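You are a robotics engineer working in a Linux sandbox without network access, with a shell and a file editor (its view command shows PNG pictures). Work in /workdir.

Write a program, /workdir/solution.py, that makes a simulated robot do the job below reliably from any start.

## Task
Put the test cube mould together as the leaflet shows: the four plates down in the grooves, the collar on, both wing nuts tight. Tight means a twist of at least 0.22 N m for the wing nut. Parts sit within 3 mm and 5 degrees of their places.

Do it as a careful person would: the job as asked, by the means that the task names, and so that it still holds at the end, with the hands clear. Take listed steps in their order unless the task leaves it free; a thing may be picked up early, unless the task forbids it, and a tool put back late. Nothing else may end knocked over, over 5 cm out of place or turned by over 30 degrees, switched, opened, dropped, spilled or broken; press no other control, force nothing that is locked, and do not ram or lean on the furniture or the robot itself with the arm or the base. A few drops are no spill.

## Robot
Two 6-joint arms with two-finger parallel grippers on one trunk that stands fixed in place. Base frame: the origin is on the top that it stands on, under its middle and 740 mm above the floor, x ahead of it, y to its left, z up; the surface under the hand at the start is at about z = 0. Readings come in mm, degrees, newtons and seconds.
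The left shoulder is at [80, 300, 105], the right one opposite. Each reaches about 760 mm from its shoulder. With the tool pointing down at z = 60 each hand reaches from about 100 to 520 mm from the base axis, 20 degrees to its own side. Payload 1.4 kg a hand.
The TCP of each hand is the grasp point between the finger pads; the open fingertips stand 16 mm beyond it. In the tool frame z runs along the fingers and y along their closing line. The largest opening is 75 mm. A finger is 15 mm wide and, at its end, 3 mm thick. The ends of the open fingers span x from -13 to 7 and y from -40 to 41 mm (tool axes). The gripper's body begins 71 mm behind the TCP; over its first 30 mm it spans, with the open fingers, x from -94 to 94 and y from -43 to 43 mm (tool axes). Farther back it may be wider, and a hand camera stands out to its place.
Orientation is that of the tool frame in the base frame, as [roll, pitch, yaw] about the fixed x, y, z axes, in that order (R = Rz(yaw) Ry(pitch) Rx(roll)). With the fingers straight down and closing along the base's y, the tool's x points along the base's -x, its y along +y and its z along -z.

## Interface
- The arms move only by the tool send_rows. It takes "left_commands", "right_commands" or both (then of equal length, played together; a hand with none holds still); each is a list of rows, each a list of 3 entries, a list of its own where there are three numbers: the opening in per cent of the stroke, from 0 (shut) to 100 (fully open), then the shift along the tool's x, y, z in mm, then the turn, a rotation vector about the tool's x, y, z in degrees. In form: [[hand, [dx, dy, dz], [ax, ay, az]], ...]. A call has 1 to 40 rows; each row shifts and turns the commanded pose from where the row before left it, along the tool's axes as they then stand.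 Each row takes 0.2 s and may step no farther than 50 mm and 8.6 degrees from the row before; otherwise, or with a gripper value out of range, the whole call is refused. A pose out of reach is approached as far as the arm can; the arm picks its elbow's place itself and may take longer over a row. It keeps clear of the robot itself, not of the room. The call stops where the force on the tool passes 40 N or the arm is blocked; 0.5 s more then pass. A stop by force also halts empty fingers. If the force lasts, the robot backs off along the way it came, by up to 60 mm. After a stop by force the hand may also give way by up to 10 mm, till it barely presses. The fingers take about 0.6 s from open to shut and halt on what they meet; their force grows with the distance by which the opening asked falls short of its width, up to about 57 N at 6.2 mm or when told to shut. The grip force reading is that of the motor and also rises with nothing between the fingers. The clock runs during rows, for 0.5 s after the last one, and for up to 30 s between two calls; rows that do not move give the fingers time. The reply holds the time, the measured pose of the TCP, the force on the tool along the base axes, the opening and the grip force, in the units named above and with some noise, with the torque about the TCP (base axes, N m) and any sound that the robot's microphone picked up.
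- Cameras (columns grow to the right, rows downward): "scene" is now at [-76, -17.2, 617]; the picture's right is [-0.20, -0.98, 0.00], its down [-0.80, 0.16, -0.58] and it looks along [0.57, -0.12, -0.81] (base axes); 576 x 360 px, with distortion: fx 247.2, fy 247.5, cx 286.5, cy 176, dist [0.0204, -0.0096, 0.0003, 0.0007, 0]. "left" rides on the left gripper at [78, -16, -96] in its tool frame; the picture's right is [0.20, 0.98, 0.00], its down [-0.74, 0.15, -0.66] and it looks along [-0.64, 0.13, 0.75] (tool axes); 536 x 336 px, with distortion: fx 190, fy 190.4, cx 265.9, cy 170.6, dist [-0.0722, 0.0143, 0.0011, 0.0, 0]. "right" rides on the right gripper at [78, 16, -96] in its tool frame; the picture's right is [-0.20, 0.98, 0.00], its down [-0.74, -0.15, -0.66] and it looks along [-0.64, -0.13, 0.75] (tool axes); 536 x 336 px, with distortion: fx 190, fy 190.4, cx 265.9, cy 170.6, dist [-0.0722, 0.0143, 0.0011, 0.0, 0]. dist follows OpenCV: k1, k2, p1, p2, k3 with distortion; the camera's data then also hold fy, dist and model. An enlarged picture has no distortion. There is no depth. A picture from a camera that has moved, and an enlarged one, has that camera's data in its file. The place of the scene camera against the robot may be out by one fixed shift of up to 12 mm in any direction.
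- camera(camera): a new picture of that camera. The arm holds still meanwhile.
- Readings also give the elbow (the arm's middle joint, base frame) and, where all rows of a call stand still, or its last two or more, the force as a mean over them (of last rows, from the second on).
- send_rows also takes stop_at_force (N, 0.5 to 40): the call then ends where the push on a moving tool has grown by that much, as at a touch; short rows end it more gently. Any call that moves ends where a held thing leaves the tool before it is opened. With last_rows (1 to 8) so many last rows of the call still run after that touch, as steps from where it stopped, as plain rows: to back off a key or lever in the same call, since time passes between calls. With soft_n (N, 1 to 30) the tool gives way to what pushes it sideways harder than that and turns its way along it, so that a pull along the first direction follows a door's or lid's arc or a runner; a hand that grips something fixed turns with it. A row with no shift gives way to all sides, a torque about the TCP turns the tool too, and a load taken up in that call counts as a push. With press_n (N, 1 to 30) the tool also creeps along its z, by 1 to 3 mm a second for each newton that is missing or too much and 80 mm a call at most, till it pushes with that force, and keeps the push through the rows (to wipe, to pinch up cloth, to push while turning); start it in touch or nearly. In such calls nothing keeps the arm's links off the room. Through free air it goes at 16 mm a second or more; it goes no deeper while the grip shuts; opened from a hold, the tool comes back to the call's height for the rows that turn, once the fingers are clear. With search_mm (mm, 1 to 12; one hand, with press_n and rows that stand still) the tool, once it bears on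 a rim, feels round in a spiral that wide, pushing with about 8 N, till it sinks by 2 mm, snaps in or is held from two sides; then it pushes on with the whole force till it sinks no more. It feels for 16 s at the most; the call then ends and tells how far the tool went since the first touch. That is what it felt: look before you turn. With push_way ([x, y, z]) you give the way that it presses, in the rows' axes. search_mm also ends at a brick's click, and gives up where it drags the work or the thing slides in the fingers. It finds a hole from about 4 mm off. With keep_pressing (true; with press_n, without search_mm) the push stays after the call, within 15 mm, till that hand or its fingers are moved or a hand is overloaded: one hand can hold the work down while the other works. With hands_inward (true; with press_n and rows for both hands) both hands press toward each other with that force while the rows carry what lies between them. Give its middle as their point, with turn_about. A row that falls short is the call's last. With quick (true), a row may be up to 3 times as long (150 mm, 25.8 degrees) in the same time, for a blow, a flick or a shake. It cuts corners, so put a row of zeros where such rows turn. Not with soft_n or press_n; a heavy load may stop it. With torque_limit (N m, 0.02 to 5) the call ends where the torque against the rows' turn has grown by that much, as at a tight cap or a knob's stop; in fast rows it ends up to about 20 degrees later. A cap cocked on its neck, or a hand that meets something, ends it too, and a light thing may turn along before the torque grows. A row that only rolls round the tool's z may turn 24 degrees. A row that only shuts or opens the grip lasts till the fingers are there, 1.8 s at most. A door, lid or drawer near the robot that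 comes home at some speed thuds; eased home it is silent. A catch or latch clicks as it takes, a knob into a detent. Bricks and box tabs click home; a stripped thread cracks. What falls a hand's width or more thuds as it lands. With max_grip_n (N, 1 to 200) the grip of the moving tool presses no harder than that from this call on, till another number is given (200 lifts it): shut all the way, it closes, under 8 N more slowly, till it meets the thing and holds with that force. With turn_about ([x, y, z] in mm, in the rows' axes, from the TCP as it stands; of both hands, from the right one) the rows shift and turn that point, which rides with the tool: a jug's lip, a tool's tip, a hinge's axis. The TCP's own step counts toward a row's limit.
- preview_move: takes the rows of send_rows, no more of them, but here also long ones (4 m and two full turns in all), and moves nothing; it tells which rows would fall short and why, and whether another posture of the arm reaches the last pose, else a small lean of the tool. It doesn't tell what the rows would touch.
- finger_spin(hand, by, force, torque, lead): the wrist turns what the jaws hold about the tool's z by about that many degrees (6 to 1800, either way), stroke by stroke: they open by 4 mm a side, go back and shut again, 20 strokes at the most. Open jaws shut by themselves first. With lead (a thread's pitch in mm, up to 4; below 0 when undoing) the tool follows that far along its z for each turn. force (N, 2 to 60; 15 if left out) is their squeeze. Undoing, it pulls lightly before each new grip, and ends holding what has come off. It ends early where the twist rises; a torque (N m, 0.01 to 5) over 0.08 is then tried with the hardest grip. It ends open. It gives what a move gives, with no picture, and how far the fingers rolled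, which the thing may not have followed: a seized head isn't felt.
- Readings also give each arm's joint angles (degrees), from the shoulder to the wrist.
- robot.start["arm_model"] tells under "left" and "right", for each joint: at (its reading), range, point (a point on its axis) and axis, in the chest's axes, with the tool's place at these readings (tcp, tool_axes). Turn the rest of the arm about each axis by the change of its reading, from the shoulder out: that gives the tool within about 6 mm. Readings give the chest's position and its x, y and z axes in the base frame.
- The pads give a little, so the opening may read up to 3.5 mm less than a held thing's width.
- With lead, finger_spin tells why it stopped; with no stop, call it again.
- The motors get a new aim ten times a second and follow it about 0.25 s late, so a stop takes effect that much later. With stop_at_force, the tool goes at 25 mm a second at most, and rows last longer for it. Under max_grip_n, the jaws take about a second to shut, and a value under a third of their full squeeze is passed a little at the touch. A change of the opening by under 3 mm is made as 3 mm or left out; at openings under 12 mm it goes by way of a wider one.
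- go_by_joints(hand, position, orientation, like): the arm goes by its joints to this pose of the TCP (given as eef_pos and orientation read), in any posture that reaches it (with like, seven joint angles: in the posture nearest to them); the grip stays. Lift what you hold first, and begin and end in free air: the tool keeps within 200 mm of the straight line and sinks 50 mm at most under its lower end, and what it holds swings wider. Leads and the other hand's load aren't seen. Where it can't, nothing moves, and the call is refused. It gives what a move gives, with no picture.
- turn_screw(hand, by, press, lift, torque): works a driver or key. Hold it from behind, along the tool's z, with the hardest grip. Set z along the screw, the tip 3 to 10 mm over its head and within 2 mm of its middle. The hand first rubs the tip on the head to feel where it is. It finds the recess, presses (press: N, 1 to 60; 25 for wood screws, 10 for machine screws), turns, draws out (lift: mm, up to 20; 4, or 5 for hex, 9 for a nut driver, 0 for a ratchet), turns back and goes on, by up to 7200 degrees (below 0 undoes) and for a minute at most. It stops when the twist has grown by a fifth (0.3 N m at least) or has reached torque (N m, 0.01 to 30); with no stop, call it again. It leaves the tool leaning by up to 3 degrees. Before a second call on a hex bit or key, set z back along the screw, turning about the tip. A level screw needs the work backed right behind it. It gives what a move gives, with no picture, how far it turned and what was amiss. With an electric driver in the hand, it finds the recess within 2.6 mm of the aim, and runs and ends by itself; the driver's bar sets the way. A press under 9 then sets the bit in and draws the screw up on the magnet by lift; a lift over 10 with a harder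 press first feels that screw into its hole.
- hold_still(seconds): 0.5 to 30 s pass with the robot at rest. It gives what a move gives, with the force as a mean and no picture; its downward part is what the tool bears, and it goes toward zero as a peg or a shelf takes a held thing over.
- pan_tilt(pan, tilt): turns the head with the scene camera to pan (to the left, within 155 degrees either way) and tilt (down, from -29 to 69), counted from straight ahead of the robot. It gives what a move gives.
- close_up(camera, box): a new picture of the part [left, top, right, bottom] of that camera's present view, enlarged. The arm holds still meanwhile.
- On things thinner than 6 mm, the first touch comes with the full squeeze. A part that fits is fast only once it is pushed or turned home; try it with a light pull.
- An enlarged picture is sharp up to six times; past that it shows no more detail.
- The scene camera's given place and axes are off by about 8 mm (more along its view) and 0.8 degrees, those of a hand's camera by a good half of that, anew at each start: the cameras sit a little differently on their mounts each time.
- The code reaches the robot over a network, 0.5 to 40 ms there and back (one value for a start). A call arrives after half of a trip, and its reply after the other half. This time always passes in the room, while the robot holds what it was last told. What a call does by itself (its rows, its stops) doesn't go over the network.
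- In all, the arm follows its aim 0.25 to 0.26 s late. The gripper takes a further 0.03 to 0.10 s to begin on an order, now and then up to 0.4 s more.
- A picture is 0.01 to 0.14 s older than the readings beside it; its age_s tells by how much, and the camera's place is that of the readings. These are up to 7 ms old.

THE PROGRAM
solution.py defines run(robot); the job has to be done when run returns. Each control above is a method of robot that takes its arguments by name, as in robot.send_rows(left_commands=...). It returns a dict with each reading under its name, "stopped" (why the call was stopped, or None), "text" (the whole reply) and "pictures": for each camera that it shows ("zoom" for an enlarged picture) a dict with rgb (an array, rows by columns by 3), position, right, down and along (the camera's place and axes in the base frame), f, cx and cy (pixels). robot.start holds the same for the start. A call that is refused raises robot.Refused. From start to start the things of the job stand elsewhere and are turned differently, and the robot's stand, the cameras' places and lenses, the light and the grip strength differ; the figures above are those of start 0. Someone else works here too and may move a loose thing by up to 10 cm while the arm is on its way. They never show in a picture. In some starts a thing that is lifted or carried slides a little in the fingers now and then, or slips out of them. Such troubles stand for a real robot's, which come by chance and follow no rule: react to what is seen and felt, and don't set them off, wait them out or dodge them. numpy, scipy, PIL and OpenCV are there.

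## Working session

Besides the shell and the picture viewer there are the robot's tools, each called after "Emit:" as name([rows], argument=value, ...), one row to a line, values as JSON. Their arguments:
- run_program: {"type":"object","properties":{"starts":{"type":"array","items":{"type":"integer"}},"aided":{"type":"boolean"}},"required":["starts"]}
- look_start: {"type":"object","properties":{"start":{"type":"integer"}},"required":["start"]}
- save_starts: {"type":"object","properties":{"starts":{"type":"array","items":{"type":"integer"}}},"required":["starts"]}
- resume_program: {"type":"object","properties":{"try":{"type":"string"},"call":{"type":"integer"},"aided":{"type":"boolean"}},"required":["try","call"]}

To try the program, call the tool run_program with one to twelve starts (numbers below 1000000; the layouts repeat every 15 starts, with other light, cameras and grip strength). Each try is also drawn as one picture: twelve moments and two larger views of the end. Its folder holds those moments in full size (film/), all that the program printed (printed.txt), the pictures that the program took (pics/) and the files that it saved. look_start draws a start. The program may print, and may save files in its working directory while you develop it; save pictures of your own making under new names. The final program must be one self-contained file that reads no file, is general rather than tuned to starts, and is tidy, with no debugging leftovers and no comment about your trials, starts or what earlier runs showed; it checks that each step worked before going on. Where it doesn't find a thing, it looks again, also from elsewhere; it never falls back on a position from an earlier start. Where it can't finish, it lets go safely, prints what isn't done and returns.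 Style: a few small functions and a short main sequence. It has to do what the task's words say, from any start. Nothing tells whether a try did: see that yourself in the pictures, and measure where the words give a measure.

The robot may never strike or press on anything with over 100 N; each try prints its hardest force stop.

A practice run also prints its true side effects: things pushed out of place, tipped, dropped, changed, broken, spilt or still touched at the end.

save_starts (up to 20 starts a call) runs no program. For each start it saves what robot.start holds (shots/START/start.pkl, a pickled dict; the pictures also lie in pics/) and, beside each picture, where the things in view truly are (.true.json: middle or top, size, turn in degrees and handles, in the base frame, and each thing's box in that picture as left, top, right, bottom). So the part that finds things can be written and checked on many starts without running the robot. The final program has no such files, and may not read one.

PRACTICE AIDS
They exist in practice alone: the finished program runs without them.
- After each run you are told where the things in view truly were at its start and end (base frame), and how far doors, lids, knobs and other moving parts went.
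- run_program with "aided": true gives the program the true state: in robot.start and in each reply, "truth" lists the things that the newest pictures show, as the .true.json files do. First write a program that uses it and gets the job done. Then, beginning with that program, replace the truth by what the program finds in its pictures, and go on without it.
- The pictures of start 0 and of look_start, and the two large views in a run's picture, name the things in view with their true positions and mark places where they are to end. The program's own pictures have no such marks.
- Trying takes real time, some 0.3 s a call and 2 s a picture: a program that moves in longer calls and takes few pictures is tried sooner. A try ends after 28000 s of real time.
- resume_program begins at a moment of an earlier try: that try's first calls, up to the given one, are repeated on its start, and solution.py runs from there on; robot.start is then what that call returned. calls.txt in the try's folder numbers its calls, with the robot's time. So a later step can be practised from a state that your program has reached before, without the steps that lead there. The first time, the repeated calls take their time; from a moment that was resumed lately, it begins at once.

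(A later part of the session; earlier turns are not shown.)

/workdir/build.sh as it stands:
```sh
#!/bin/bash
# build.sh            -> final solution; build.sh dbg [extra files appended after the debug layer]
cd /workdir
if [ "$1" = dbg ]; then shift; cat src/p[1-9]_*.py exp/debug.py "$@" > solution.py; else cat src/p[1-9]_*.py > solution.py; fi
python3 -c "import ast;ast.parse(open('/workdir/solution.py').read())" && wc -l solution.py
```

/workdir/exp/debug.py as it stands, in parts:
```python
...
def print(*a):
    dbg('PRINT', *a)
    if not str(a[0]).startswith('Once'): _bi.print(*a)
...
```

```bash
cd /workdir && cat src/p7*.py src/p9*.py
```

```text
# ---------------------------------------------------------------- the bench: looking and getting about

def lookout(swing, way=1):
    """A high posture in which the hand camera looks straight down."""
    return np.array([swing, -15, 85, 80, 90 - 33 * way, 103 * way], float)


PARKED = lookout(-35)
LOOKOUTS = [lookout(-27), lookout(35), lookout(27, -1), lookout(-85), lookout(-30, -1), lookout(80, -1), lookout(-140), lookout(-90, -1)]


def notches(view, T, others):
    """How much more the top of a side looks notched toward its +y than toward its -y."""
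    points = apply(T, [(x + dx, y, 49.8) for x in GROOVES for y in (3, -3) for dx in (-7, 0, 7)])
    pixels = view.project(points)
    shows = (view.frames(pixels) & unhidden(points, view.T[:3, 3], view.own + others)).reshape(4, 6).all(1)
    tones = view.sample(view.tone, pixels[None]).reshape(4, 2, 3, 3)
    contrast = norm(tones[:, :, 1] - tones[:, :, ::2].mean(2), axis=2)
    return (contrast[:, 0] - contrast[:, 1]).clip(-.4, .4)[shows].sum()


class Bench:
    """The arms, the things whose places are known, and those that are still to be found."""

    def __init__(self, robot):
        self.arms = [Arm(robot, hand) for hand in MIRROR]
        self.things, self.lost = [], [Thing(kind) for kind in KINDS for _ in range(kind.count)]
        self.mould, self.estimate, self.wood = self.lost[0], Estimate(), {}
        self.chance, self.ground = np.random.default_rng(0), None
        for arm in self.arms:
            self.estimate.reset(arm, arm.UNCERTAINTY)

    def all(self, kind):
        return [thing for thing in self.things if thing.kind is kind]

    def other(self, arm):
        return self.arms[arm is self.arms[0]]

    def add(self, thing, across, yaw):
        self.things.append(thing)
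        self.estimate.reset(thing, resting(thing.kind, across, yaw))

    def lose(self, thing):
        self.things.remove(thing)
        self.lost.append(thing)

    def obstacles(self, *without):
        things = [thing for thing in self.things if thing not in without]
        return TRUNK_BOXES + [b for t in things for b in (leaflet_boxes(t.T) if t.kind is LEAFLET else boxes_of(t.shape, t.T))]

    def gaps(self, arm):
        """A function that gives the clearance of the arm and of what it holds, for postures."""
        other = self.other(arm)
        obstacles = self.obstacles() + arm_boxes(other.hand, other.posture())
        tool_balls = hand_balls(arm.hand, round(arm.width))
        if arm.held:
            tool_balls = np.r_[tool_balls, held_balls(arm.held.shape, arm.hold)]
        return lambda q: clearance(arm.hand, q, tool_balls, obstacles)

    def travel(self, arm, goal):
        arm.swing(route(arm, goal, self.gaps(arm)))

    def park(self, arm):
        if np.abs(arm.posture() - PARKED).max() > 12:
            self.travel(arm, PARKED)

    def view(self, arm, points=None, margin=0):
        self.estimate.fade(arm)
        return arm.view(arm.shapes() + self.other(arm).shapes() + [(TRUNK, np.eye(4))], points, margin)

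    def cover(self, arm, but):
        """What may hide a thing, other than the robot."""
        held = [(arm.held.shape, arm.tool() @ arm.hold)] if arm.held and arm.held is not but else []
        return held + [(thing.shape, thing.T) for thing in self.things if thing is not but]

    def match(self, arm, thing, view, hints=(), least=.3):
        """The fit of a thing in the view; None if it is not there."""
        guesses = [thing.T] + [nudge(thing.T, np.array([0, 0, 0, 0, 0, 180]), thing.middle)] * (not thing.sure)
        fit = best_fit(view, thing.shape, self.cover(arm, thing), guesses, self.estimate.expect(arm, thing)[1], hints)
        return fit if fit.score > least and fit.surprise < 45 else None

    def learn(self, arm, thing, view, fit):
        thing.T, thing.sure = fit.guess, True
        self.estimate.absorb(arm, thing, fit)
        if thing.kind is SIDE:
            thing.evidence += notches(view, fit.T, self.cover(arm, thing))
            if thing.evidence < 0:
                thing.T, thing.evidence = thing.T @ HALF_TURN, -thing.evidence

    def look(self, arm, thing, hint=None, least=.3):
        """Measures a thing in a close-up. Tells whether it is there."""
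        margin = 8 + 3 * np.sqrt(np.diag(self.estimate.expect(arm, thing)[1])[:3].max())
        view = self.view(arm, apply(thing.T if hint is None else hint, thing.shape.points), min(margin, 25))
        fit = self.match(arm, thing, view, [] if hint is None else [hint], least)
        if fit:
            self.learn(arm, thing, view, fit)
        return bool(fit)

    def check(self, arm, thing):
        """Measures a thing anew, and gives up the move if it is not as it was."""
        before = thing.T
        if not self.look(arm, thing):
            self.estimate.reset(thing, resting(thing.kind, 6, 4 + 5 * thing.kind.wobble))
            if not self.look(arm, thing, least=.5):
                self.lose(thing)
                raise Trouble(f'the {thing.kind.name} is not where it was')
        if norm(rotvec(inv(before) @ thing.T)) > 90:
            raise Trouble(f'the {thing.kind.name} stands the other way round')

    @staticmethod
    def in_sight(view, shape, T):
        """The share of a shape's edges that nothing hides and that lie in the picture."""
        facing = shape.visible(apply(inv(T), view.T[:3, 3]))
        return len(seen_edges(view, shape, T, [])) / max(len(facing), 1)

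    def candidates(self, arm, view, kind, centre, reach):
        """The poses in which the colours of the view suggest a thing of this kind, the likeliest first."""
        tone = wood_tone(view)
        self.wood[arm] = self.wood.get(arm, (5, .5, .1)) if tone is None else tone
        images = colours(view, self.wood[arm])
        found = [f for p in kind.patterns for f in p.spot(view, images[p.colour], centre, reach)]
        return [T for _, T in sorted(found, key=lambda f: -f[0]) if self.in_sight(view, kind.shape, T) > .35]

    def is_taken(self, arm, kind, T):
        """Whether a thing at this pose would be one that is known already, or out of all reach."""
        at = apply(T, kind.shape.middle)
        for thing in self.things:
            leeway = 2 * np.sqrt(np.diag(self.estimate.expect(arm, thing)[1])[:2].max())
            if thing.kind is kind and norm(at - thing.middle) < 25 + leeway:
                return True
            if min(distance(at, b) for b in boxes_of(thing.shape, thing.T)) < 3:
                return True
        return norm((at[0] - 60, abs(at[1]) - 300)) > (900 if kind is LEAFLET else 700)

    def examine(self, arm, thing, T):
        """Takes a close look whether a lost thing is at about this pose, and if so counts it among the known ones."""
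        before, thing.T, thing.sure, thing.evidence = thing.T, T, False, 0
        self.estimate.reset(thing, resting(thing.kind, 12, 4 + 2 * thing.kind.wobble))
        view = self.view(arm, apply(T, thing.shape.corners), 25)
        fit = self.match(arm, thing, view, least=.5)
        if not fit or self.is_taken(arm, thing.kind, fit.T):
            thing.T = before
            return
        self.lost.remove(thing)
        self.things.append(thing)
        self.learn(arm, thing, view, fit)

    def scan(self, arm):
        """Looks from where the arm stands at the big things that are known, then for those that are lost."""
        view = self.view(arm)
        for thing in self.all(BASE) + self.all(COLLAR):
            if self.in_sight(view, thing.shape, thing.T) > .5:
                for T in self.candidates(arm, view, thing.kind, thing.middle, 100)[:1]:
                    self.look(arm, thing, min((T, T @ HALF_TURN), key=lambda way: norm(rotvec(inv(way) @ thing.T))), .5)
        for kind in (BASE, COLLAR, RACK, SIDE, PLATE, NUT, LEAFLET):
            if any(thing.kind is kind for thing in self.lost):
                spots = [T for T in self.candidates(arm, view, kind, view.T[:3, 3], 620) if not self.is_taken(arm, kind, T)]
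                for T in spots[:4]:
                    wanted = [thing for thing in self.lost if thing.kind is kind]
                    if wanted and not self.is_taken(arm, kind, T):
                        self.examine(arm, wanted[0], T)

    def seek(self, stops, least=0):
        """Scans from one lookout after the other, at least so many, till nothing is lost."""
        for count, (arm, q) in enumerate(stops):
            if count >= least and not self.lost:
                break
            if self.visit(arm, q):
                self.scan(arm)
        self.lost = [thing for thing in self.lost if thing.kind is not LEAFLET]
        if self.lost:
            raise Trouble('not found: ' + ', '.join(thing.kind.name for thing in self.lost))

    def find_again(self):
        """Looks for what is lost, first from the lookouts that are nearest to where it was."""
        stops = [(arm, q + self.chance.uniform(-6, 6) * np.eye(6)[0]) for arm in self.arms for q in LOOKOUTS]
        place = self.lost[0].middle[:2]
        self.seek(sorted(stops, key=lambda stop: norm(apply(stop[0].eye(q=stop[1]), (0, -60, 450))[:2] - place)))

    def survey(self):
        """Gets the arms ready and finds all the things."""
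        for arm in self.arms:
            arm.get_in_step()
            arm.swing([np.r_[arm.posture()[0], PARKED[1:4], arm.posture()[4:]], LOOKOUTS[0]])
            if not any(arm.find_fingers() for _ in range(3)):
                raise Trouble(f'the {arm.hand} camera does not make out its fingers')
            arm.grip(0)
        self.seek([(arm, q + turned * np.eye(6)[0]) for turned in (0, 20) for q in LOOKOUTS for arm in self.arms], 4)
        rack, = self.all(RACK)
        rack.shape = RACK_BODY
        for slot in RACK_SLOTS:
            self.add(Thing(PLATE, rack.T @ slot), 3, 2)
        self.ground = Delaunay([(60, -300), (60, 300)] + [thing.middle[:2] for thing in self.things])

    def visit(self, arm, q):
        """Takes the arm to a lookout, unless that is too near to something."""
        if clearance(arm.hand, q[None], hand_balls(arm.hand, 0), self.obstacles(), enough=60)[0] < 40:
            return False
        self.park(self.other(arm))
        self.travel(arm, q)
        return True




# ---------------------------------------------------------------- the job

FITTINGS = (Fitting(SIDE, [shift(0, -PIN_Y, FLOOR), shift(0, PIN_Y, FLOOR) @ HALF_TURN], 1, PIN_TOP - FLOOR, PIN_X),
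            Fitting(PLATE, [shift(x, 0, FLOOR) @ turn(z=90) for x in GROOVES], 2, WALL_TOP - FLOOR, 26.5, 5),
            Fitting(COLLAR, [shift(z=WALL_TOP)], 2, STUD_TOP - COLLAR_TOP + 7, STUD_X),
            Fitting(NUT, [shift(x, 0, STUD_TOP - 3) for x in (-STUD_X, STUD_X)], 24, 3, np.inf))


def bring(bench, fitting, seats):
    """Makes one move toward filling one of the seats: a part goes in, or to a rest from which it can."""
    places = [seat @ way for seat in seats for way in fitting.ways]
    for relays in (False, True):
        cost, arm, grasp, target, thing = min(((*plan(bench, thing, bench.mould.T @ places, fitting.entry, relays), thing)
                                               for thing in bench.all(fitting.kind)), key=lambda move: move[0])
        if cost < RELAY + 1:
            break
    if cost == np.inf:
        bench.lose(thing)
        raise Trouble(f'no way found to move a {fitting.kind.name}')
    pick(bench, arm, thing, grasp)
    if not isinstance(target, int):
        return set_down(bench, arm, target)
    insert(bench, arm, fitting, places[target])
    T = bench.mould.T @ places[target]
    if fitting.kind is NUT:
        angle = min(free_turn(arm, T, inv(arm.hold), grasp.opening, bench.obstacles()), 120)
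        T = screwed(T, [screw(arm, T, angle, 5, TIGHT)[0]])[0]
    release(bench, arm, T)


def sits_in(bench, thing, fitting, seat):
    """Whether a part was last seen in this seat; for a nut, whether it is on that stud."""
    seen = inv(bench.mould.T @ seat) @ thing.T
    if fitting.kind is NUT:
        return norm(seen[:2, 3]) < 5 and abs(seen[2, 3]) < 12
    return norm(seen[:3, 3]) < 2.5 and min(norm(rotvec(seen @ way)) for way in fitting.ways) < 3


def advance(bench, fitting, seats):
    """Makes the next move with the parts of one kind, and strikes off the seat of a part that is home."""
    for k, seat in enumerate(seats):
        for thing in bench.all(fitting.kind):
            if sits_in(bench, thing, fitting, seat):
                if fitting.kind is not NUT or stroke(bench, thing, seat[0, 3]):
                    place = inv(bench.mould.T) @ on_axis(bench, thing, seat[0, 3]) if fitting.kind is NUT else seat
                    bench.mould.shape = joined([(bench.mould.shape, np.eye(4)), (thing.shape, place)])
                    bench.things.remove(thing)
                    del seats[k]
                return
    bring(bench, fitting, seats)


def fit_all(bench, fitting, seats):
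    """Fills the seats, taking up the work again after what goes wrong."""
    failures = 0
    for _ in range(120):
        if not seats:
            return
        try:
            recover(bench)
            advance(bench, fitting, seats)
        except Trouble as trouble:
            print('Once more:', trouble)
            failures += 1
            if failures > 6:
                break
    raise Trouble(f'it does not work with a {fitting.kind.name}')


def clear_hands(bench):
    try:
        bench.lost.clear()
        recover(bench)
        for arm in bench.arms:
            bench.park(arm)
    except Trouble as trouble:
        print('The hands may not be clear:', trouble)


def run(robot):
    bench = Bench(robot)
    empty = {fitting: list(fitting.seats) for fitting in FITTINGS}
    try:
        bench.survey()
        for fitting, seats in empty.items():
            fit_all(bench, fitting, seats)
    except (Trouble, robot.Refused) as trouble:
        print('Giving up:', trouble)
    clear_hands(bench)
    undone = [f'{len(seats)} x {fitting.kind.name}' for fitting, seats in empty.items() if seats]
    print('Not done: ' + ', '.join(undone) if undone else 'The mould is together and both nuts are tight.')
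```

```bash
cd /workdir && cat src/p8*.py exp/debug.py
```

```text
# ---------------------------------------------------------------- choosing how to take a part

HOVER = 14  # the room that a hand or a part keeps before it goes down
RELAY = 5   # the cost of setting a part down on the way


def posture_costs(arm, poses, opening, obstacles, lift):
    """How awkward it is to have the tool at each of the poses, and lift higher; infinite where it cannot be."""
    low, high = arm.solve(poses), arm.solve(shift(z=lift) @ poses)
    slack = np.minimum(arm.slack(low), arm.slack(high))
    costs, good = np.full(len(poses), np.inf), slack > .5
    if good.any():
        gaps = clearance(arm.hand, np.r_[low[good], high[good]], hand_balls(arm.hand, opening), obstacles, True, 15).reshape(2, -1).min(0)
        costs[good] = np.where(gaps > 1, np.maximum(7 - slack[good], 0)**2 / 8 + np.maximum(10 - gaps, 0)**2 / 12, np.inf)
    return costs


def hold_costs(bench, thing, poses, lift=None):
    """The cost of holding the thing at each pose, for each arm and grasp."""
    obstacles = bench.obstacles(thing)
    return np.array([g.cost / 2 + posture_costs(arm, poses @ g.T, g.opening, obstacles, lift or thing.kind.depth + HOVER)
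                     for arm in bench.arms for g in thing.kind.grasps])


def rest_poses(bench, thing, count=500):
    """Poses in which the thing could be set down, clear of all else and well within the bench top."""
    spots = bench.chance.uniform(bench.ground.min_bound, bench.ground.max_bound, (20 * count, 2))
    rests = [pattern.rest for pattern in thing.kind.patterns]
    poses = np.array([shift(x, y) @ turn(z=bench.chance.uniform(0, 360)) @ rests[k % len(rests)]
                      for k, (x, y) in enumerate(spots[bench.ground.find_simplex(spots) >= 0])])
    points = np.float32(apply(poses, held_balls(thing.shape, np.eye(4))[:, :3]))
    for obstacle in bench.obstacles(thing) + [box((60, y, 0), (60, y, 105), radius=52) for y in (-300, 300)]:
        free = distance(points, obstacle).min(1) > 20
        poses, points = poses[free], points[free]
    return poses[:count]


def plan(bench, thing, goals, entry, relays):
    """The first move on the best way to one of the goals: its cost, arm, grasp, and which goal or else which rest."""
    holds = [(arm, grasp) for arm in bench.arms for grasp in thing.kind.grasps]
    take = hold_costs(bench, thing, thing.T[None])[:, 0]
    seat = hold_costs(bench, thing, goals, entry + HOVER) + [[0 if grasp.seats else np.inf] for _, grasp in holds]
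    ends, targets = seat, list(range(len(goals)))
    if relays:
        rests = rest_poses(bench, thing)
        costs, targets = hold_costs(bench, thing, rests), targets + list(rests)
        for _ in range(3):
            onward = (costs + ends.min(1, keepdims=True)).min(0) + RELAY
            ends = np.c_[seat, costs + onward]
    k, j = np.unravel_index((take[:, None] + ends).argmin(), ends.shape)
    return take[k] + ends[k, j], *holds[k], targets[j]


# ---------------------------------------------------------------- taking and setting down

def reach(bench, arm, T):
    q = arm.solve(T)
    if arm.slack(q) < 0:
        raise Trouble(f'the {arm.hand} arm cannot reach that far')
    bench.travel(arm, q)


def approach(bench, arm, thing, hover, length):
    """Brings the tool over a thing; hover gives the tool's pose from the thing's.

    On the way it looks from higher up, and from where the camera sees the near end of so long a part.
    """
    T = hover(thing.T)
    ahead = unit(T[:3, 0] * (1, 1, 0)) * max(length / 2 - 60, 0)
    views = [raised(arm, pose(share * ahead) @ T, 50) for share in (1, .6, 0)]
    gaps = bench.gaps(arm)
    for q in [q for q in views if q is not None and gaps(q[None])[0] > 12][:1]:
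        bench.travel(arm, q)
        bench.check(arm, thing)
    reach(bench, arm, hover(thing.T))
    bench.check(arm, thing)


def take_hold(arm, grasp, T, depth):
    """Goes down from above and shuts the fingers on a part at T. Tells whether they have it as they should."""
    goal = T @ grasp.T
    arm.settle(shift(z=depth + 4) @ goal, 1.2)
    if arm.line(goal, stop_at_force=22):
        arm.settle(goal, 1, 2)
        arm.grip(0)
    if arm.stopped or not -4 < arm.width - grasp.width < 1.5:
        back_off(arm, grasp.opening, shift(z=depth + HOVER) @ goal)
        return False
    return True


def pick(bench, arm, thing, grasp):
    bench.park(bench.other(arm))
    arm.grip(grasp.opening)
    up = shift(z=thing.kind.depth + HOVER)
    approach(bench, arm, thing, lambda T: up @ T @ grasp.T, np.ptp(thing.shape.corners[:, 0]))
    if not take_hold(arm, grasp, thing.T, thing.kind.depth):
        raise Trouble(f'the {thing.kind.name} was not caught')
    bench.things.remove(thing)
    off = difference(inv(arm.tool()) @ thing.T, inv(grasp.T), TOUCH)
    arm.held, arm.grasp, arm.hold = thing, grasp, nudge(inv(grasp.T), off * (1, 0, 1, 0, 1, 0), TOUCH)
    arm.line(up @ thing.T @ grasp.T)
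    look_at_held(bench, arm)


def back_off(arm, opening, T):
    arm.grip(opening)
    arm.line(T)


def look_at_held(bench, arm):
    """Measures how the part sits in the fingers, where it may have stayed or slid."""
    shape, loose = arm.held.shape, 1 + arm.held.kind.wobble
    view = bench.view(arm, apply(arm.tool() @ arm.hold, shape.points), 12)
    tool = arm.tool()
    axes = np.kron(np.eye(2), tool[:3, :3])
    still, slid = (best_fit(view, shape, bench.cover(arm, arm.held), [tool @ arm.hold], axes @ np.diag(np.square(sigmas)) @ axes.T)
                   for sigmas in ((.7, .4, .7, .3 * loose, .6 * loose, .4 * loose), (4, .5, 4, .4 * loose, 4 * loose, .6 * loose)))
    fit = slid if slid.score > still.score + .04 or still.surprise > 16 else still
    if fit.score < .3:
        raise Trouble(f'the {arm.held.kind.name} does not show in the fingers')
    arm.hold = inv(tool) @ fit.T


def release(bench, arm, T):
    """Lets go of the part, which should then rest at T, lifts the hand off it and looks at it."""
    thing, arm.held = arm.held, None
    thing.T = T
    bench.add(thing, 1.5, 1 + thing.kind.wobble)
    back_off(arm, arm.grasp.opening, shift(z=thing.kind.depth + HOVER) @ arm.tool())
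    bench.check(arm, thing)


def set_down(bench, arm, T):
    reach(bench, arm, shift(z=arm.held.kind.depth + HOVER) @ T @ inv(arm.hold))
    look_at_held(bench, arm)
    arm.settle(shift(z=5) @ T @ inv(arm.hold), 1)
    arm.line(shift(z=-2) @ T @ inv(arm.hold), 2)
    release(bench, arm, T)


def recover(bench):
    """Puts things right after a move that went wrong: finds what was lost, and sets down what is still held."""
    for arm in bench.arms:
        if arm.held and arm.width < 2:
            arm.held.T = arm.tool() @ arm.hold
            bench.lost.append(arm.held)
            arm.held = None
    if bench.lost:
        bench.find_again()
    for arm in bench.arms:
        if arm.held:
            rests = rest_poses(bench, arm.held)
            costs = posture_costs(arm, rests @ inv(arm.hold), arm.grasp.opening, bench.obstacles(), arm.held.kind.depth + HOVER)
            if np.isinf(costs).all():
                raise Trouble(f'no place found to set the {arm.held.kind.name} down')
            set_down(bench, arm, rests[(costs + norm(rests[:, :2, 3] - arm.tool()[:2, 3], axis=1) / 100).argmin()])


# ---------------------------------------------------------------- putting a part in its place

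class Fitting:
    """How the parts of one kind go onto the mould.

    Each seat takes a part in so many ways round. The part first meets the mould entry mm above its seat,
    at two places span mm from its middle. It is tilted by tilt, so that these go in one after the other.
    """

    def __init__(self, kind, seats, ways, entry, span, tilt=0):
        self.kind, self.seats, self.entry, self.span, self.tilt = kind, seats, entry, span, tilt
        self.ways = [turn(z=360 * k / ways) for k in range(ways)]

    def entering(self, depth, lean, press=0, sway=0, phase=0):
        """The pose against its seat for a part that is in by depth, with its end on the side of lean low and drawn outward."""
        lean *= np.clip((8 - depth) / 4.5, 0, 1) * bool(self.tilt)
        x = lean * np.clip(depth + .5, -1.2, 1.5) + sway * np.cos(phase) * (.3 if self.tilt else 1)
        return (shift(x, sway * np.sin(phase), self.entry - depth - press) @ turn(y=lean * self.tilt)
                @ turn(z=np.degrees(.9 * sway * np.cos(phase) / self.span)))


def work_in(arm, fitting, seat, lean, depth):
    """Presses lightly and sways the held part ever wider till it is in by depth. Tells whether it got there."""
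    sway, before = .7, -99
    for _ in range(14):
        now = fitting.entry - (inv(seat) @ arm.tool() @ arm.hold)[2, 3]
        sway, before = sway + .5 * (now < before + 1), now
        if now > depth or sway > 3.5:
            break
        ways = [fitting.entering(now, lean, 2.5, sway, phase) for phase in np.linspace(0, 2 * np.pi, int(4 + 8 * sway))]
        arm.follow(arm.solve(seat @ ways @ inv(arm.hold)), rest=1)
    return now > depth


def insert(bench, arm, fitting, place):
    """Lowers the held part into its place on the mould."""
    def tool_pose(mould, depth, lean):
        return mould @ place @ fitting.entering(depth, lean) @ inv(arm.hold)

    mould = bench.mould
    lean = max((1, -1), key=lambda way: arm.slack(arm.solve(tool_pose(mould.T, -HOVER, way))))
    approach(bench, arm, mould, lambda T: tool_pose(T, -HOVER, lean), np.ptp(arm.held.shape.corners[:, 0]))
    for _ in range(3):
        look_at_held(bench, arm)
        seat = mould.T @ place
        arm.settle(tool_pose(mould.T, -2.5 - fitting.tilt / 2, lean), .7, 4)
        arm.line(shift(z=-4.5 - fitting.tilt / 2) @ tool_pose(mould.T, -2.5 - fitting.tilt / 2, lean), 1)
        if work_in(arm, fitting, seat, lean, min(6, fitting.entry - 1.5)):
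            now = inv(seat) @ arm.tool() @ arm.hold
            arm.line(seat @ shift(*now[:2, 3], -2.5) @ turn(z=rotvec(now)[2]) @ inv(arm.hold), 3, stop_at_force=25)
            if work_in(arm, fitting, seat, lean, fitting.entry - 2):
                return
        arm.line(tool_pose(mould.T, -8, lean))
        bench.check(arm, mould)
    raise Trouble(f'the {arm.held.kind.name} does not go in')


# ---------------------------------------------------------------- turning a nut

PITCH = 1.25
TIGHT = .3  # N m
NUT_LIFT = 24
TURNING_GRASPS = (grasps((0, 0, 17), 90, (0, -13, 13, -26, -39, -50), 39, 18)
                  + grasps((0, 0, 8.5), 0, (0, -13, 13, -26, -39, -50), 16, 18, .5))


def screwed(T, angles):
    return np.array([T @ shift(z=-PITCH * angle / 360) @ turn(z=-angle) for angle in angles])


def free_turn(arm, T, tool, opening, obstacles):
    """How far the arm can screw a nut down from T, with the tool at this pose in the nut's frame."""
    angles = np.arange(0, 226, 7.5)
    poses = screwed(T, angles) @ tool
    good = np.isfinite(posture_costs(arm, poses, opening, obstacles, NUT_LIFT)) & (arm.slack(arm.solve(poses)) > 2)
    return angles[np.logical_and.accumulate(good)].max(initial=0)


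def screw(arm, T, angle, step, limit):
    """Screws the gripped nut down from T. Tells how far it turned, and whether the twist ended that."""
    start = arm.tool()
    angles = np.linspace(0, angle, int(angle / step) + 2)[1:]
    free = arm.follow(arm.solve(screwed(T, angles) @ inv(T) @ start), torque_limit=limit)
    return (-rotvec(inv(T) @ arm.tool() @ inv(start) @ T)[2] + 45) % 360 - 45, not free


def on_axis(bench, nut, stud):
    """The nut's pose, set straight on its stud."""
    seen = inv(bench.mould.T) @ nut.T
    return bench.mould.T @ shift(stud, 0, seen[2, 3]) @ turn(z=np.degrees(np.arctan2(seen[1, 0], seen[0, 0])))


def stroke(bench, nut, stud):
    """Takes hold of a nut on its stud and turns it as far as one grip goes. Tells whether it is then tight."""
    obstacles, T = bench.obstacles(nut), on_axis(bench, nut, stud)
    options = [(free_turn(arm, T, grasp.T, grasp.opening, obstacles), arm, grasp) for arm in bench.arms for grasp in TURNING_GRASPS]
    angle, arm, grasp = max(options, key=lambda o: min(o[0], 180) * (1 - .2 * o[2].cost) - norm(o[1].tool()[:2, 3] - T[:2, 3]) / 10)
    if not angle:
        raise Trouble('the nut is out of reach')
    bench.park(bench.other(arm))
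    arm.grip(grasp.opening)
    reach(bench, arm, shift(z=NUT_LIFT) @ T @ grasp.T)
    bench.check(arm, bench.mould)
    bench.check(arm, nut)
    T = on_axis(bench, nut, stud)
    if not take_hold(arm, grasp, T, NUT_LIFT - 6):
        raise Trouble('the nut was not caught')
    try:
        low = (inv(bench.mould.T) @ T)[2, 3] - COLLAR_TOP < 2.5
        turned, stuck = screw(arm, T, angle, 3 if low else 7.5, TIGHT)
        nut.T = screwed(T, [turned])[0]
        bench.estimate.reset(nut, (.5, .5, .5, 1, 1, 8))
    finally:
        back_off(arm, grasp.opening, shift(z=NUT_LIFT) @ arm.tool())
    return stuck and low


# ---------------------------------------------------------------- DEBUG LAYER (practice only)
import time as _time, pickle as _pickle, os as _os, traceback as _tb, io as _io, builtins as _bi
np.set_printoptions(precision=1, suppress=True, linewidth=200)
_LOG = open('dbg.txt', 'w'); _N = [0]; _CALLS = [0]; _T = [0.]
_os.makedirs('fits', exist_ok=True); _os.makedirs('states', exist_ok=True)
def dbg(*a):
    _bi.print(f'[{_CALLS[0]} t{_T[0]:.0f}]', *a, file=_LOG, flush=True)
def print(*a):
    dbg('PRINT', *a)
    if not str(a[0]).startswith('Once'): _bi.print(*a)
def fmt(T):
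    r = Rotation.from_matrix(T[:3, :3]).as_euler('xyz', degrees=True)
    return f'({T[0,3]:.1f},{T[1,3]:.1f},{T[2,3]:.1f}|{r[0]:.1f},{r[1]:.1f},{r[2]:.1f})'
def draw(view, shape, T, others, im=None, colour=(255, 0, 255)):
    if im is None: im = cv2.resize(view.rgb, None, fx=2, fy=2, interpolation=cv2.INTER_CUBIC)
    for u, v in view.project(apply(T, shape.points[seen_edges(view, shape, T, others)])) * 2 + .5:
        cv2.circle(im, (int(u * 8), int(v * 8)), 6, colour, -1, cv2.LINE_AA, 3)
    return im
_best_fit = best_fit; _LASTVIEW = [None, None]
def best_fit(view, shape, others, guesses, spread, *a, **k):
    t0 = _time.time(); fit = _best_fit(view, shape, others, guesses, spread, *a, **k); _N[0] += 1
    name = next((kind.name for kind in KINDS if kind.shape is shape), 'mould' if len(shape.solids) > 7 else 'jaws')
    dbg(f'fit#{_N[0]} {name} sc={fit.score:.2f} su={fit.surprise:.0f} {fmt(fit.T)} d={getattr(fit, "drift", None)} sig={np.sqrt(np.diag(spread))} {_time.time()-t0:.1f}s')
    _pickle.dump(dict(views=[dict(rgb=cv2.imencode('.jpg', v.rgb, [1, 95, cv2.IMWRITE_JPEG_SAMPLING_FACTOR, cv2.IMWRITE_JPEG_SAMPLING_FACTOR_444])[1], f=v.f, cx=v.centre[0], cy=v.centre[1], T=v.T, own=[(s.solids, T) for s, T in v.own]) for v in [view]],
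                      shape=([np.float32(s) for s in shape.solids], shape.rims, name), others=[([np.float32(x) for x in s.solids], T) for s, T in others], guesses=guesses, spread=spread, a=a, k=k, T=fit.T), open(f'fits/{_N[0]:03d}.pkl', 'wb'))
    return fit
def _wrap(cls, name, show):
    f = getattr(cls, name)
    def g(self, *a, **k):
        r = f(self, *a, **k)
        s = show(self, r, *a, **k)
        if s: dbg(s)
        return r
    setattr(cls, name, g)
_wrap(Arm, 'find_fingers', lambda s, r: f'fingers {s.hand} {r} {s.mount_error}')
_wrap(Arm, 'swing', lambda s, r, c: f'swing {s.hand} n={len(c)} to {c[-1]} miss {s.posture() - c[-1]}')
_wrap(Arm, 'settle', lambda s, r, T, *a, **k: f'settle {s.hand} {fmt(T)} miss {difference(s.tool(), T, apply(T, TOUCH))}')
_wrap(Arm, 'line', lambda s, r, T, *a, **k: f'  line {s.hand} {k or ""} miss {difference(s.tool(), T, apply(T, TOUCH))} F={np.array(_LAST[0].get(s.hand + "_ft_force"))} w={s.width} {s.stopped or ""}')
_wrap(Arm, 'grip', lambda s, r, o: f'grip {s.hand} {o} -> {s.width} force {_LAST[0].get(s.hand + "_gripper_force")}')
_wrap(Bench, 'candidates', lambda s, r, arm, view, kind, *a: f'cand {kind.name} ' + ' '.join(fmt(T) for T in r[:4]) if r else '')
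_wrap(Bench, 'survey', lambda s, r: 'SURVEY ' + ' '.join(f'{t.kind.name}{t.middle.round()}' for t in s.things))
_plan = plan
def plan(bench, thing, goals, entry, relays):
    t0 = _time.time(); r = _plan(bench, thing, goals, entry, relays)
    dbg(f'plan {thing.kind.name} at {thing.middle} relays={relays}: cost {r[0]:.1f} {r[1].hand} grasp {thing.kind.grasps.index(r[2])} -> {r[3] if isinstance(r[3], int) else fmt(r[3])} {_time.time()-t0:.1f}s'); return r
_Trouble_init = Trouble.__init__
def _ti(self, *a): dbg('TROUBLE', *a); _Trouble_init(self, *a)
Trouble.__init__ = _ti
_look_at_held = look_at_held
def look_at_held(bench, arm):
    h = arm.hold; _look_at_held(bench, arm); dbg('held moved', difference(arm.hold, h, TOUCH), 'w', arm.width)
_work_in = work_in
def work_in(arm, fitting, seat, lean, depth):
    f = arm.follow; tr = []
    def show():
        P = inv(seat) @ arm.tool() @ arm.hold; tr.append(np.r_[P[:3, 3], rotvec(P)] - (0, 0, fitting.entry, 0, 0, 0))
    def g(*a, **k): r = f(*a, **k); show(); return r
    show(); arm.follow = g
    try: r = _work_in(arm, fitting, seat, lean, depth)
    finally: del arm.follow
    dbg(f'WORK {arm.held.kind.name} to {depth} {r} n={len(tr) - 1} z={np.array(tr)[:, 2]} first={tr[0]} last={tr[-1]}'); return r
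_screw = screw
def screw(arm, T, angle, step, limit):
    t = arm.twist; z = arm.tool()[2, 3]; r = _screw(arm, T, angle, step, limit)
    dbg(f'SCREW {arm.hand} {fmt(T)} want {angle} step {step} -> {r[0]:.1f} {r[1]} twist {t} -> {arm.twist} dz {arm.tool()[2, 3] - z:.1f} w {arm.width} F={np.array(_LAST[0].get(arm.hand + "_ft_force"))}'); return r
_notches = notches
def notches(*a): r = _notches(*a); dbg(f'notch {r:.2f}'); return r
_OBS = []
_absorb = Estimate.absorb
def absorb(self, arm, thing, fit):
    _OBS.append(dict(n=_N[0], hand=arm.hand, read=arm.read_pose, mount=pose(arm.mount_error) @ arm.mount, eye=arm.eye(), T=fit.T, info=fit.information, kind=thing.kind.name, id=id(thing), cal=arm.calibration.copy(),
                     about=apply(fit.T, thing.shape.middle), score=fit.score, held=arm.held and arm.held.kind.name, way=arm.way))
    _pickle.dump(_OBS, open('obs.pkl', 'wb')); _absorb(self, arm, thing, fit)
Estimate.absorb = absorb
_LAST = [{}]
class _Robot:
    def __init__(self, robot): self._r, self.start, self.Refused = robot, robot.start, robot.Refused
    def __getattr__(self, name):
        def call(**k):
            _CALLS[0] += 1
            try: r = getattr(self._r, name)(**k)
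            except self.Refused as e:
                dbg('REFUSED', name, e); raise
            if 'time' in r: _T[0] = r['time']; _LAST[0] = r
            if r.get('stopped'): dbg('STOPPED', name, r['stopped'])
            extra = [l for l in r['text'].split('\n') if l and not l.startswith(('time:', 'left_', 'right_', 'chest', 'head')) and 'joints allow' not in l and l != r.get('stopped')]
            if name != 'close_up' and extra: dbg('   text:', name, ' | '.join(extra)[:300])
            return r
        return call
_Bench_init = Bench.__init__; _B = []
def _init(self, robot): _B.append(self); _Bench_init(self, robot)
Bench.__init__ = _init
# ---- saved states, for resume_program
def _named():
    d = {c.__name__: c for c in (Arm, Bench, Thing, Estimate, Shape)}
    for kind in KINDS:
        d['kind' + kind.name] = kind; d['shape' + kind.name] = kind.shape
        d.update({f'grasp{kind.name}{i}': g for i, g in enumerate(kind.grasps)})
    return d
class _P(_pickle.Pickler):
    def persistent_id(self, o):
        if isinstance(o, _Robot): return 'robot'
        if isinstance(o, np.ndarray) and o.dtype == np.uint8 and o.ndim == 3: return ('rgb', o.shape)
        return self.ids.get(id(o))
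class _U(_pickle.Unpickler):
    def persistent_load(self, k): return np.zeros(k[1], np.uint8) if isinstance(k, tuple) else self.names[k]
_advance = advance
def advance(bench, fitting, seats):
    with open(f'states/{_CALLS[0]:04d}_{fitting.kind.name}{len(seats)}.pkl', 'wb') as f:
        p = _P(f); p.ids = {id(v): k for k, v in _named().items()}; p.dump((bench, fitting.kind.name, seats, _N[0], _CALLS[0]))
    n = len(seats); _advance(bench, fitting, seats)
    if len(seats) < n: dbg('HOME', fitting.kind.name)
def _resume(robot, path):
    u = _U(open(path, 'rb')); u.names = dict(_named(), robot=robot)
    bench, name, left, _N[0], _CALLS[0] = u.load(); _B.append(bench)
    names = [f.kind.name for f in FITTINGS]
    try:
        for fitting in FITTINGS[names.index(name):]:
            fit_all(bench, fitting, left if fitting.kind.name == name else list(fitting.seats))
    except Trouble as t: print('Giving up:', t)
    clear_hands(bench)
_run = run
def run(robot):
    t0 = _time.time()
    try: _resume(_Robot(robot), RESUME) if 'RESUME' in globals() else _run(_Robot(robot))
    except Exception:
        dbg(_tb.format_exc()); _bi.print(_tb.format_exc().split('\n')[-2])
    for t in _B[0].things: dbg('thing', t.kind.name, t.middle, fmt(t.T))
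    for a in _B[0].arms: dbg('cal', a.hand, a.calibration, 'gap', a.friction * 10)
    dbg(f'real {_time.time()-t0:.0f}s')
```

```bash
cd /workdir && cat exp/load.py show.sh fits.sh exp/sub.py && ./build.sh dbg && python3 -m pyflakes solution.py 2>&1 | head; python3 - <<'E'
import ast,builtins,symtable
src=open('/workdir/solution.py').read()
top=symtable.symtable(src,'s','exec')
names={s.get_name() for s in top.get_symbols() if s.is_assigned() or s.is_imported() or s.is_namespace()}|set(dir(builtins))
def walk(t):
    for s in t.get_symbols():
        if s.is_global() and s.is_referenced() and s.get_name() not in names: print('undefined',s.get_name(),'in',t.get_name())
    for c in t.get_children(): walk(c)
walk(top)
E
```

```text
from dev import *
import glob,time,sys,os
for f in sorted(glob.glob('/workdir/src/p[1-9]_*.py'))+['/workdir/exp/layouts.py']: exec(open(f).read())
np.set_printoptions(precision=2,suppress=True,linewidth=200)
def fmt(T):
    r = Rotation.from_matrix(T[:3, :3]).as_euler('xyz', degrees=True)
    return f'({T[0,3]:.1f},{T[1,3]:.1f},{T[2,3]:.1f}|{r[0]:.1f},{r[1]:.1f},{r[2]:.1f})'
def loadfit(run,n):
    d=pickle.load(open(f'/workdir/runs/{run}/fits/{n:03d}.pkl','rb'))
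    mk=lambda L:[(Shape(s,spacing=99),T) for s,T in L]
    d['views']=[View(dict(v,rgb=cv2.imdecode(v['rgb'],1)),v['T'],mk(v['own'])) for v in d['views']]
    d['others']=mk(d['others']); name=d['shape'][2]; d['name']=name
    d['shape']=next((k.shape for k in KINDS if k.name==name),None) or Shape(*d['shape'][:2])
    return d
def draw(view, shape, T, others=[], im=None, colour=(255, 0, 255)):
    if im is None: im = cv2.resize(view.rgb, None, fx=2, fy=2, interpolation=cv2.INTER_CUBIC)
    for u, v in view.project(apply(T, shape.points[seen_edges(view, shape, T, others)])) * 2 + .5:
        cv2.circle(im, (int(u * 8), int(v * 8)), 6, colour, -1, cv2.LINE_AA, 3)
    return im
#!/bin/bash
# show.sh RUN FROMCALL TOCALL [grep -v pattern]
awk -v a=$2 -v b=$3 '{n=substr($1,2)+0} /^\[/ && n>=a && n<=b' /workdir/runs/$1/dbg.txt | grep -Ev " cand |\] thing |${4:-zzzz}" | sed -E 's/ sig=\[[^]]*\]//; s/ [0-9.]+s$//; s/  +/ /g; s/\[ /[/g; s/ \]/]/g' | cut -c1-170
#!/bin/bash
# fits.sh RUN SCALE COLS n n n ...   (n may be RUN:n)
cd /workdir && python3 - "$@" <<'P'
exec(open('exp/load.py').read())
r,s,c,*ns=sys.argv[1:]; ims=[]
for n in ns:
    if ':' in n: r,n=n.split(':')
    d=loadfit(r,int(n)); ims.append(draw(d['views'][0],d['shape'],d['T'],d['others']))
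sheet(ims,'tmp/a.png',int(c),float(s),ns)
P
def sub(f,a,b,n=1):
    f='/workdir/'+f if '/' in f else __import__('glob').glob(f'/workdir/src/{f}_*.py')[0]
    s=open(f).read(); assert s.count(a)>=1,(f,a); assert n==0 or s.count(a)==n,(f,a,s.count(a)); open(f,'w').write(s.replace(a,b))
def cut(f,a,b,new):
    "replace from a up to (not including) b"
    f='/workdir/'+f if '/' in f else __import__('glob').glob(f'/workdir/src/{f}_*.py')[0]
    s=open(f).read(); i=s.index(a); j=s.index(b,i+1) if b else len(s); open(f,'w').write(s[:i]+new+s[j:])
1626 solution.py
python3.13: No module named pyflakes
undefined RESUME in run
```

Emit:
run_program(starts=[4,1,2,3])

```text
start 4: the program ran to its end; ended at 30 s after 16 calls; force stops 0; side effects: none; picture: runs/014_start4/film.png
truly, at the start (base frame, mm): mould base middle [214.0, 20.0, 44.0], turned -86.0 degrees; grooved side middle [365.0, 277.0, 25.0], turned -1.0 degrees; grooved side middle [216.0, 352.0, 25.0], turned -93.0 degrees; cross plate middle [235.0, -224.0, 29.0], turned -90.0 degrees; cross plate middle [235.0, -268.0, 29.0], turned -90.0 degrees; cross plate middle [235.0, -312.0, 29.0], turned -90.0 degrees; cross plate middle [235.0, -356.0, 29.0], turned -90.0 degrees; filling collar middle [439.0, -203.0, 10.0], turned -73.0 degrees; wing nut middle [413.0, 43.0, 8.0], turned -116.0 degrees; wing nut middle [353.0, 200.0, 8.0], turned 118.0 degrees; leaflet middle [664.0, 71.0, 133.0], turned -92.0 degrees
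truly, at the end (base frame, mm): mould base middle [214.0, 20.0, 44.0], turned -86.0 degrees; grooved side middle [365.0, 277.0, 25.0], turned -1.0 degrees; grooved side middle [216.0, 352.0, 25.0], turned -93.0 degrees; cross plate middle [235.0, -224.0, 29.0], turned -90.0 degrees; cross plate middle [235.0, -268.0, 29.0], turned -90.0 degrees; cross plate middle [235.0, -312.0, 29.0], turned -90.0 degrees; cross plate middle [235.0, -356.0, 29.0], turned -90.0 degrees; filling collar middle [439.0, -203.0, 10.0], turned -73.0 degrees; wing nut middle [413.0, 43.0, 8.0], turned -116.0 degrees; wing nut middle [353.0, 200.0, 8.0], turned 118.0 degrees
TypeError: 'NoneType' object is not subscriptable

start 1: the program ran to its end; ended at 31 s after 18 calls; force stops 0; side effects: none; picture: runs/014_start1/film.png
truly, at the start (base frame, mm): mould base middle [350.0, 245.0, 44.0], turned 172.0 degrees; grooved side middle [325.0, 475.0, 25.0], turned -89.0 degrees; grooved side middle [141.0, 479.0, 25.0], turned 9.0 degrees; cross plate middle [235.0, -24.0, 29.0], turned -90.0 degrees; cross plate middle [235.0, -68.0, 29.0], turned -90.0 degrees; cross plate middle [235.0, -112.0, 29.0], turned -90.0 degrees; cross plate middle [235.0, -156.0, 29.0], turned -90.0 degrees; filling collar middle [428.0, 11.0, 10.0], turned -122.0 degrees; wing nut middle [491.0, 385.0, 8.0], turned 50.0 degrees; wing nut middle [437.0, 435.0, 8.0], turned 85.0 degrees; leaflet middle [672.0, 149.0, 133.0], turned -86.0 degrees
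truly, at the end (base frame, mm): mould base middle [350.0, 245.0, 44.0], turned 172.0 degrees; grooved side middle [325.0, 475.0, 25.0], turned -89.0 degrees; grooved side middle [141.0, 479.0, 25.0], turned 9.0 degrees; cross plate middle [235.0, -24.0, 29.0], turned -90.0 degrees; cross plate middle [235.0, -68.0, 29.0], turned -90.0 degrees; cross plate middle [235.0, -112.0, 29.0], turned -90.0 degrees; cross plate middle [235.0, -156.0, 29.0], turned -90.0 degrees; filling collar middle [428.0, 11.0, 10.0], turned -122.0 degrees; wing nut middle [491.0, 385.0, 8.0], turned 50.0 degrees; wing nut middle [437.0, 435.0, 8.0], turned 85.0 degrees; leaflet middle [672.0, 149.0, 133.0], turned -86.0 degrees
TypeError: 'NoneType' object is not subscriptable

start 2: the program ran to its end; ended at 32 s after 19 calls; force stops 0; side effects: none; picture: runs/014_start2/film.png
truly, at the start (base frame, mm): mould base middle [282.0, 14.0, 44.0], turned 147.0 degrees; grooved side middle [404.0, 270.0, 25.0], turned -120.0 degrees; grooved side middle [177.0, 383.0, 25.0], turned 93.0 degrees; cross plate middle [235.0, -124.0, 29.0], turned -90.0 degrees; cross plate middle [235.0, -168.0, 29.0], turned -90.0 degrees; cross plate middle [235.0, -212.0, 29.0], turned -90.0 degrees; cross plate middle [235.0, -256.0, 29.0], turned -90.0 degrees; filling collar middle [416.0, -217.0, 10.0], turned 18.0 degrees; wing nut middle [266.0, 360.0, 8.0], turned 111.0 degrees; wing nut middle [294.0, 213.0, 8.0], turned -118.0 degrees; leaflet middle [665.0, 217.0, 133.0], turned -87.0 degrees
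truly, at the end (base frame, mm): mould base middle [282.0, 14.0, 44.0], turned 147.0 degrees; grooved side middle [404.0, 270.0, 25.0], turned -120.0 degrees; grooved side middle [177.0, 383.0, 25.0], turned 93.0 degrees; cross plate middle [235.0, -124.0, 29.0], turned -90.0 degrees; cross plate middle [235.0, -168.0, 29.0], turned -90.0 degrees; cross plate middle [235.0, -212.0, 29.0], turned -90.0 degrees; cross plate middle [235.0, -256.0, 29.0], turned -90.0 degrees; filling collar middle [416.0, -217.0, 10.0], turned 18.0 degrees; wing nut middle [266.0, 360.0, 8.0], turned 111.0 degrees; wing nut middle [294.0, 213.0, 8.0], turned -118.0 degrees; leaflet middle [665.0, 217.0, 133.0], turned -87.0 degrees
TypeError: 'NoneType' object is not subscriptable

start 3: the program ran to its end; ended at 33 s after 21 calls; force stops 0; side effects: none; picture: runs/014_start3/film.png
truly, at the start (base frame, mm): mould base middle [166.0, 89.0, 44.0], turned -100.0 degrees; grooved side middle [331.0, 433.0, 25.0], turned -86.0 degrees; grooved side middle [495.0, 287.0, 25.0], turned -79.0 degrees; cross plate middle [235.0, -124.0, 29.0], turned -90.0 degrees; cross plate middle [235.0, -168.0, 29.0], turned -90.0 degrees; cross plate middle [235.0, -212.0, 29.0], turned -90.0 degrees; cross plate middle [235.0, -256.0, 29.0], turned -90.0 degrees; filling collar middle [351.0, 84.0, 10.0], turned -114.0 degrees; wing nut middle [351.0, 257.0, 8.0], turned 131.0 degrees; wing nut middle [196.0, 326.0, 8.0], turned 89.0 degrees; leaflet middle [675.0, 12.0, 133.0], turned -89.0 degrees
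truly, at the end (base frame, mm): mould base middle [166.0, 89.0, 44.0], turned -100.0 degrees; grooved side middle [331.0, 433.0, 25.0], turned -86.0 degrees; grooved side middle [495.0, 287.0, 25.0], turned -79.0 degrees; cross plate middle [235.0, -124.0, 29.0], turned -90.0 degrees; cross plate middle [235.0, -168.0, 29.0], turned -90.0 degrees; cross plate middle [235.0, -212.0, 29.0], turned -90.0 degrees; cross plate middle [235.0, -256.0, 29.0], turned -90.0 degrees; filling collar middle [351.0, 84.0, 10.0], turned -114.0 degrees; wing nut middle [351.0, 257.0, 8.0], turned 131.0 degrees; wing nut middle [196.0, 326.0, 8.0], turned 89.0 degrees
TypeError: 'NoneType' object is not subscriptable
```

```bash
cd /workdir && tail -50 runs/014_start4/dbg.txt | cut -c1-200
```

```text
[14 t25] notch -1.60
[15 t25] fit#5 side sc=0.31 su=2 (345.8,287.3,0.1|-0.0,-0.1,0.6) d=[17.9 10.6  0.1 -0.  -0.1  0.6] sig=[13.7 13.5  0.8  0.3  0.3  4.7] 0.8s
[15 t25] cand nut (431.7,32.8,8.0|90.0,0.0,-116.7) (347.7,192.9,8.0|90.0,0.0,116.4) (215.9,245.7,0.0|0.0,0.0,154.7) (268.4,275.7,0.0|0.0,0.0,0.0)
[16 t25] fit#6 nut sc=0.76 su=2 (426.9,48.9,7.9|89.6,-0.4,-115.3) d=[-4.9 15.8 -0.  -0.2  0.5  1.4] sig=[14.6 14.5  1.4  3.   3.  10.1] 0.8s
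[16 t25] Traceback (most recent call last):
  File "solution.py", line 1621, in run
    try: _resume(_Robot(robot), RESUME) if 'RESUME' in globals() else _run(_Robot(robot))
                                                                      ~~~~^^^^^^^^^^^^^^^
  File "solution.py", line 1487, in run
    bench.survey()
    ~~~~~~~~~~~~^^
  File "solution.py", line 1526, in g
    r = f(self, *a, **k)
  File "solution.py", line 1112, in survey
    self.seek([(arm, q + turned * np.eye(6)[0]) for turned in (0, 20) for q in LOOKOUTS for arm in self.arms], 4)
    ~~~~~~~~~^^^^^^^^^^^^^^^^^^^^^^^^^^^^^^^^^^^^^^^^^^^^^^^^^^^^^^^^^^^^^^^^^^^^^^^^^^^^^^^^^^^^^^^^^^^^^^^^^^^^
  File "solution.py", line 1093, in seek
    self.scan(arm)
    ~~~~~~~~~^^^^^
  File "solution.py", line 1085, in scan
    self.examine(arm, wanted[0], T)
    ~~~~~~~~~~~~^^^^^^^^^^^^^^^^^^^
  File "solution.py", line 1070, in examine
    self.learn(arm, thing, view, fit)
    ~~~~~~~~~~^^^^^^^^^^^^^^^^^^^^^^^
  File "solution.py", line 1008, in learn
    self.estimate.absorb(arm, thing, fit)
    ~~~~~~~~~~~~~~~~~~~~^^^^^^^^^^^^^^^^^
  File "solution.py", line 1569, in absorb
    _pickle.dump(_OBS, open('obs.pkl', 'wb')); _absorb(self, arm, thing, fit)
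                                               ~~~~~~~^^^^^^^^^^^^^^^^^^^^^^^
  File "solution.py", line 619, in absorb
    member.adjust(gain[k] @ fit.drift)
    ~~~~~~~~~~~~~^^^^^^^^^^^^^^^^^^^^^
  File "solution.py", line 573, in adjust
    self.T = nudge(self.T, step, self.middle)
                                 ^^^^^^^^^^^
  File "solution.py", line 570, in middle
    return apply(self.T, self.shape.middle)
  File "solution.py", line 42, in apply
    return np.asarray(points, float) @ np.swapaxes(T[..., :3, :3], -1, -2) + (T[..., None, :3, 3] if T.ndim > 2 else T[:3, 3])
                                                   ~^^^^^^^^^^^^^
TypeError: 'NoneType' object is not subscriptable

[16 t25] thing base [216.8  23.8  44.3] (216.8,23.6,-0.1|-0.1,-0.2,-84.8)
[16 t25] thing side [364.2 284.7  25.2] (364.2,284.7,0.1|-0.0,-0.0,179.8)
[16 t25] thing nut [421.1  38.2   8. ] (431.7,32.8,8.0|90.0,0.0,-116.7)
[16 t25] cal left [-0.9  0.7 -1.1  1.1  0.2 -1.5  0.  -0.  -0.2 -0.   0.1  0.4 -0.   0.  -0.   0.   0.  -0. ] gap [0.6 1.5 0.5 3.1 3.8 4.7]
[16 t25] cal right [0. 0. 0. 0. 0. 0. 0. 0. 0. 0. 0. 0. 0. 0. 0. 0. 0. 0.] gap [0.5 2.  0.5 3.  4.  5. ]
[16 t25] real 27s
```

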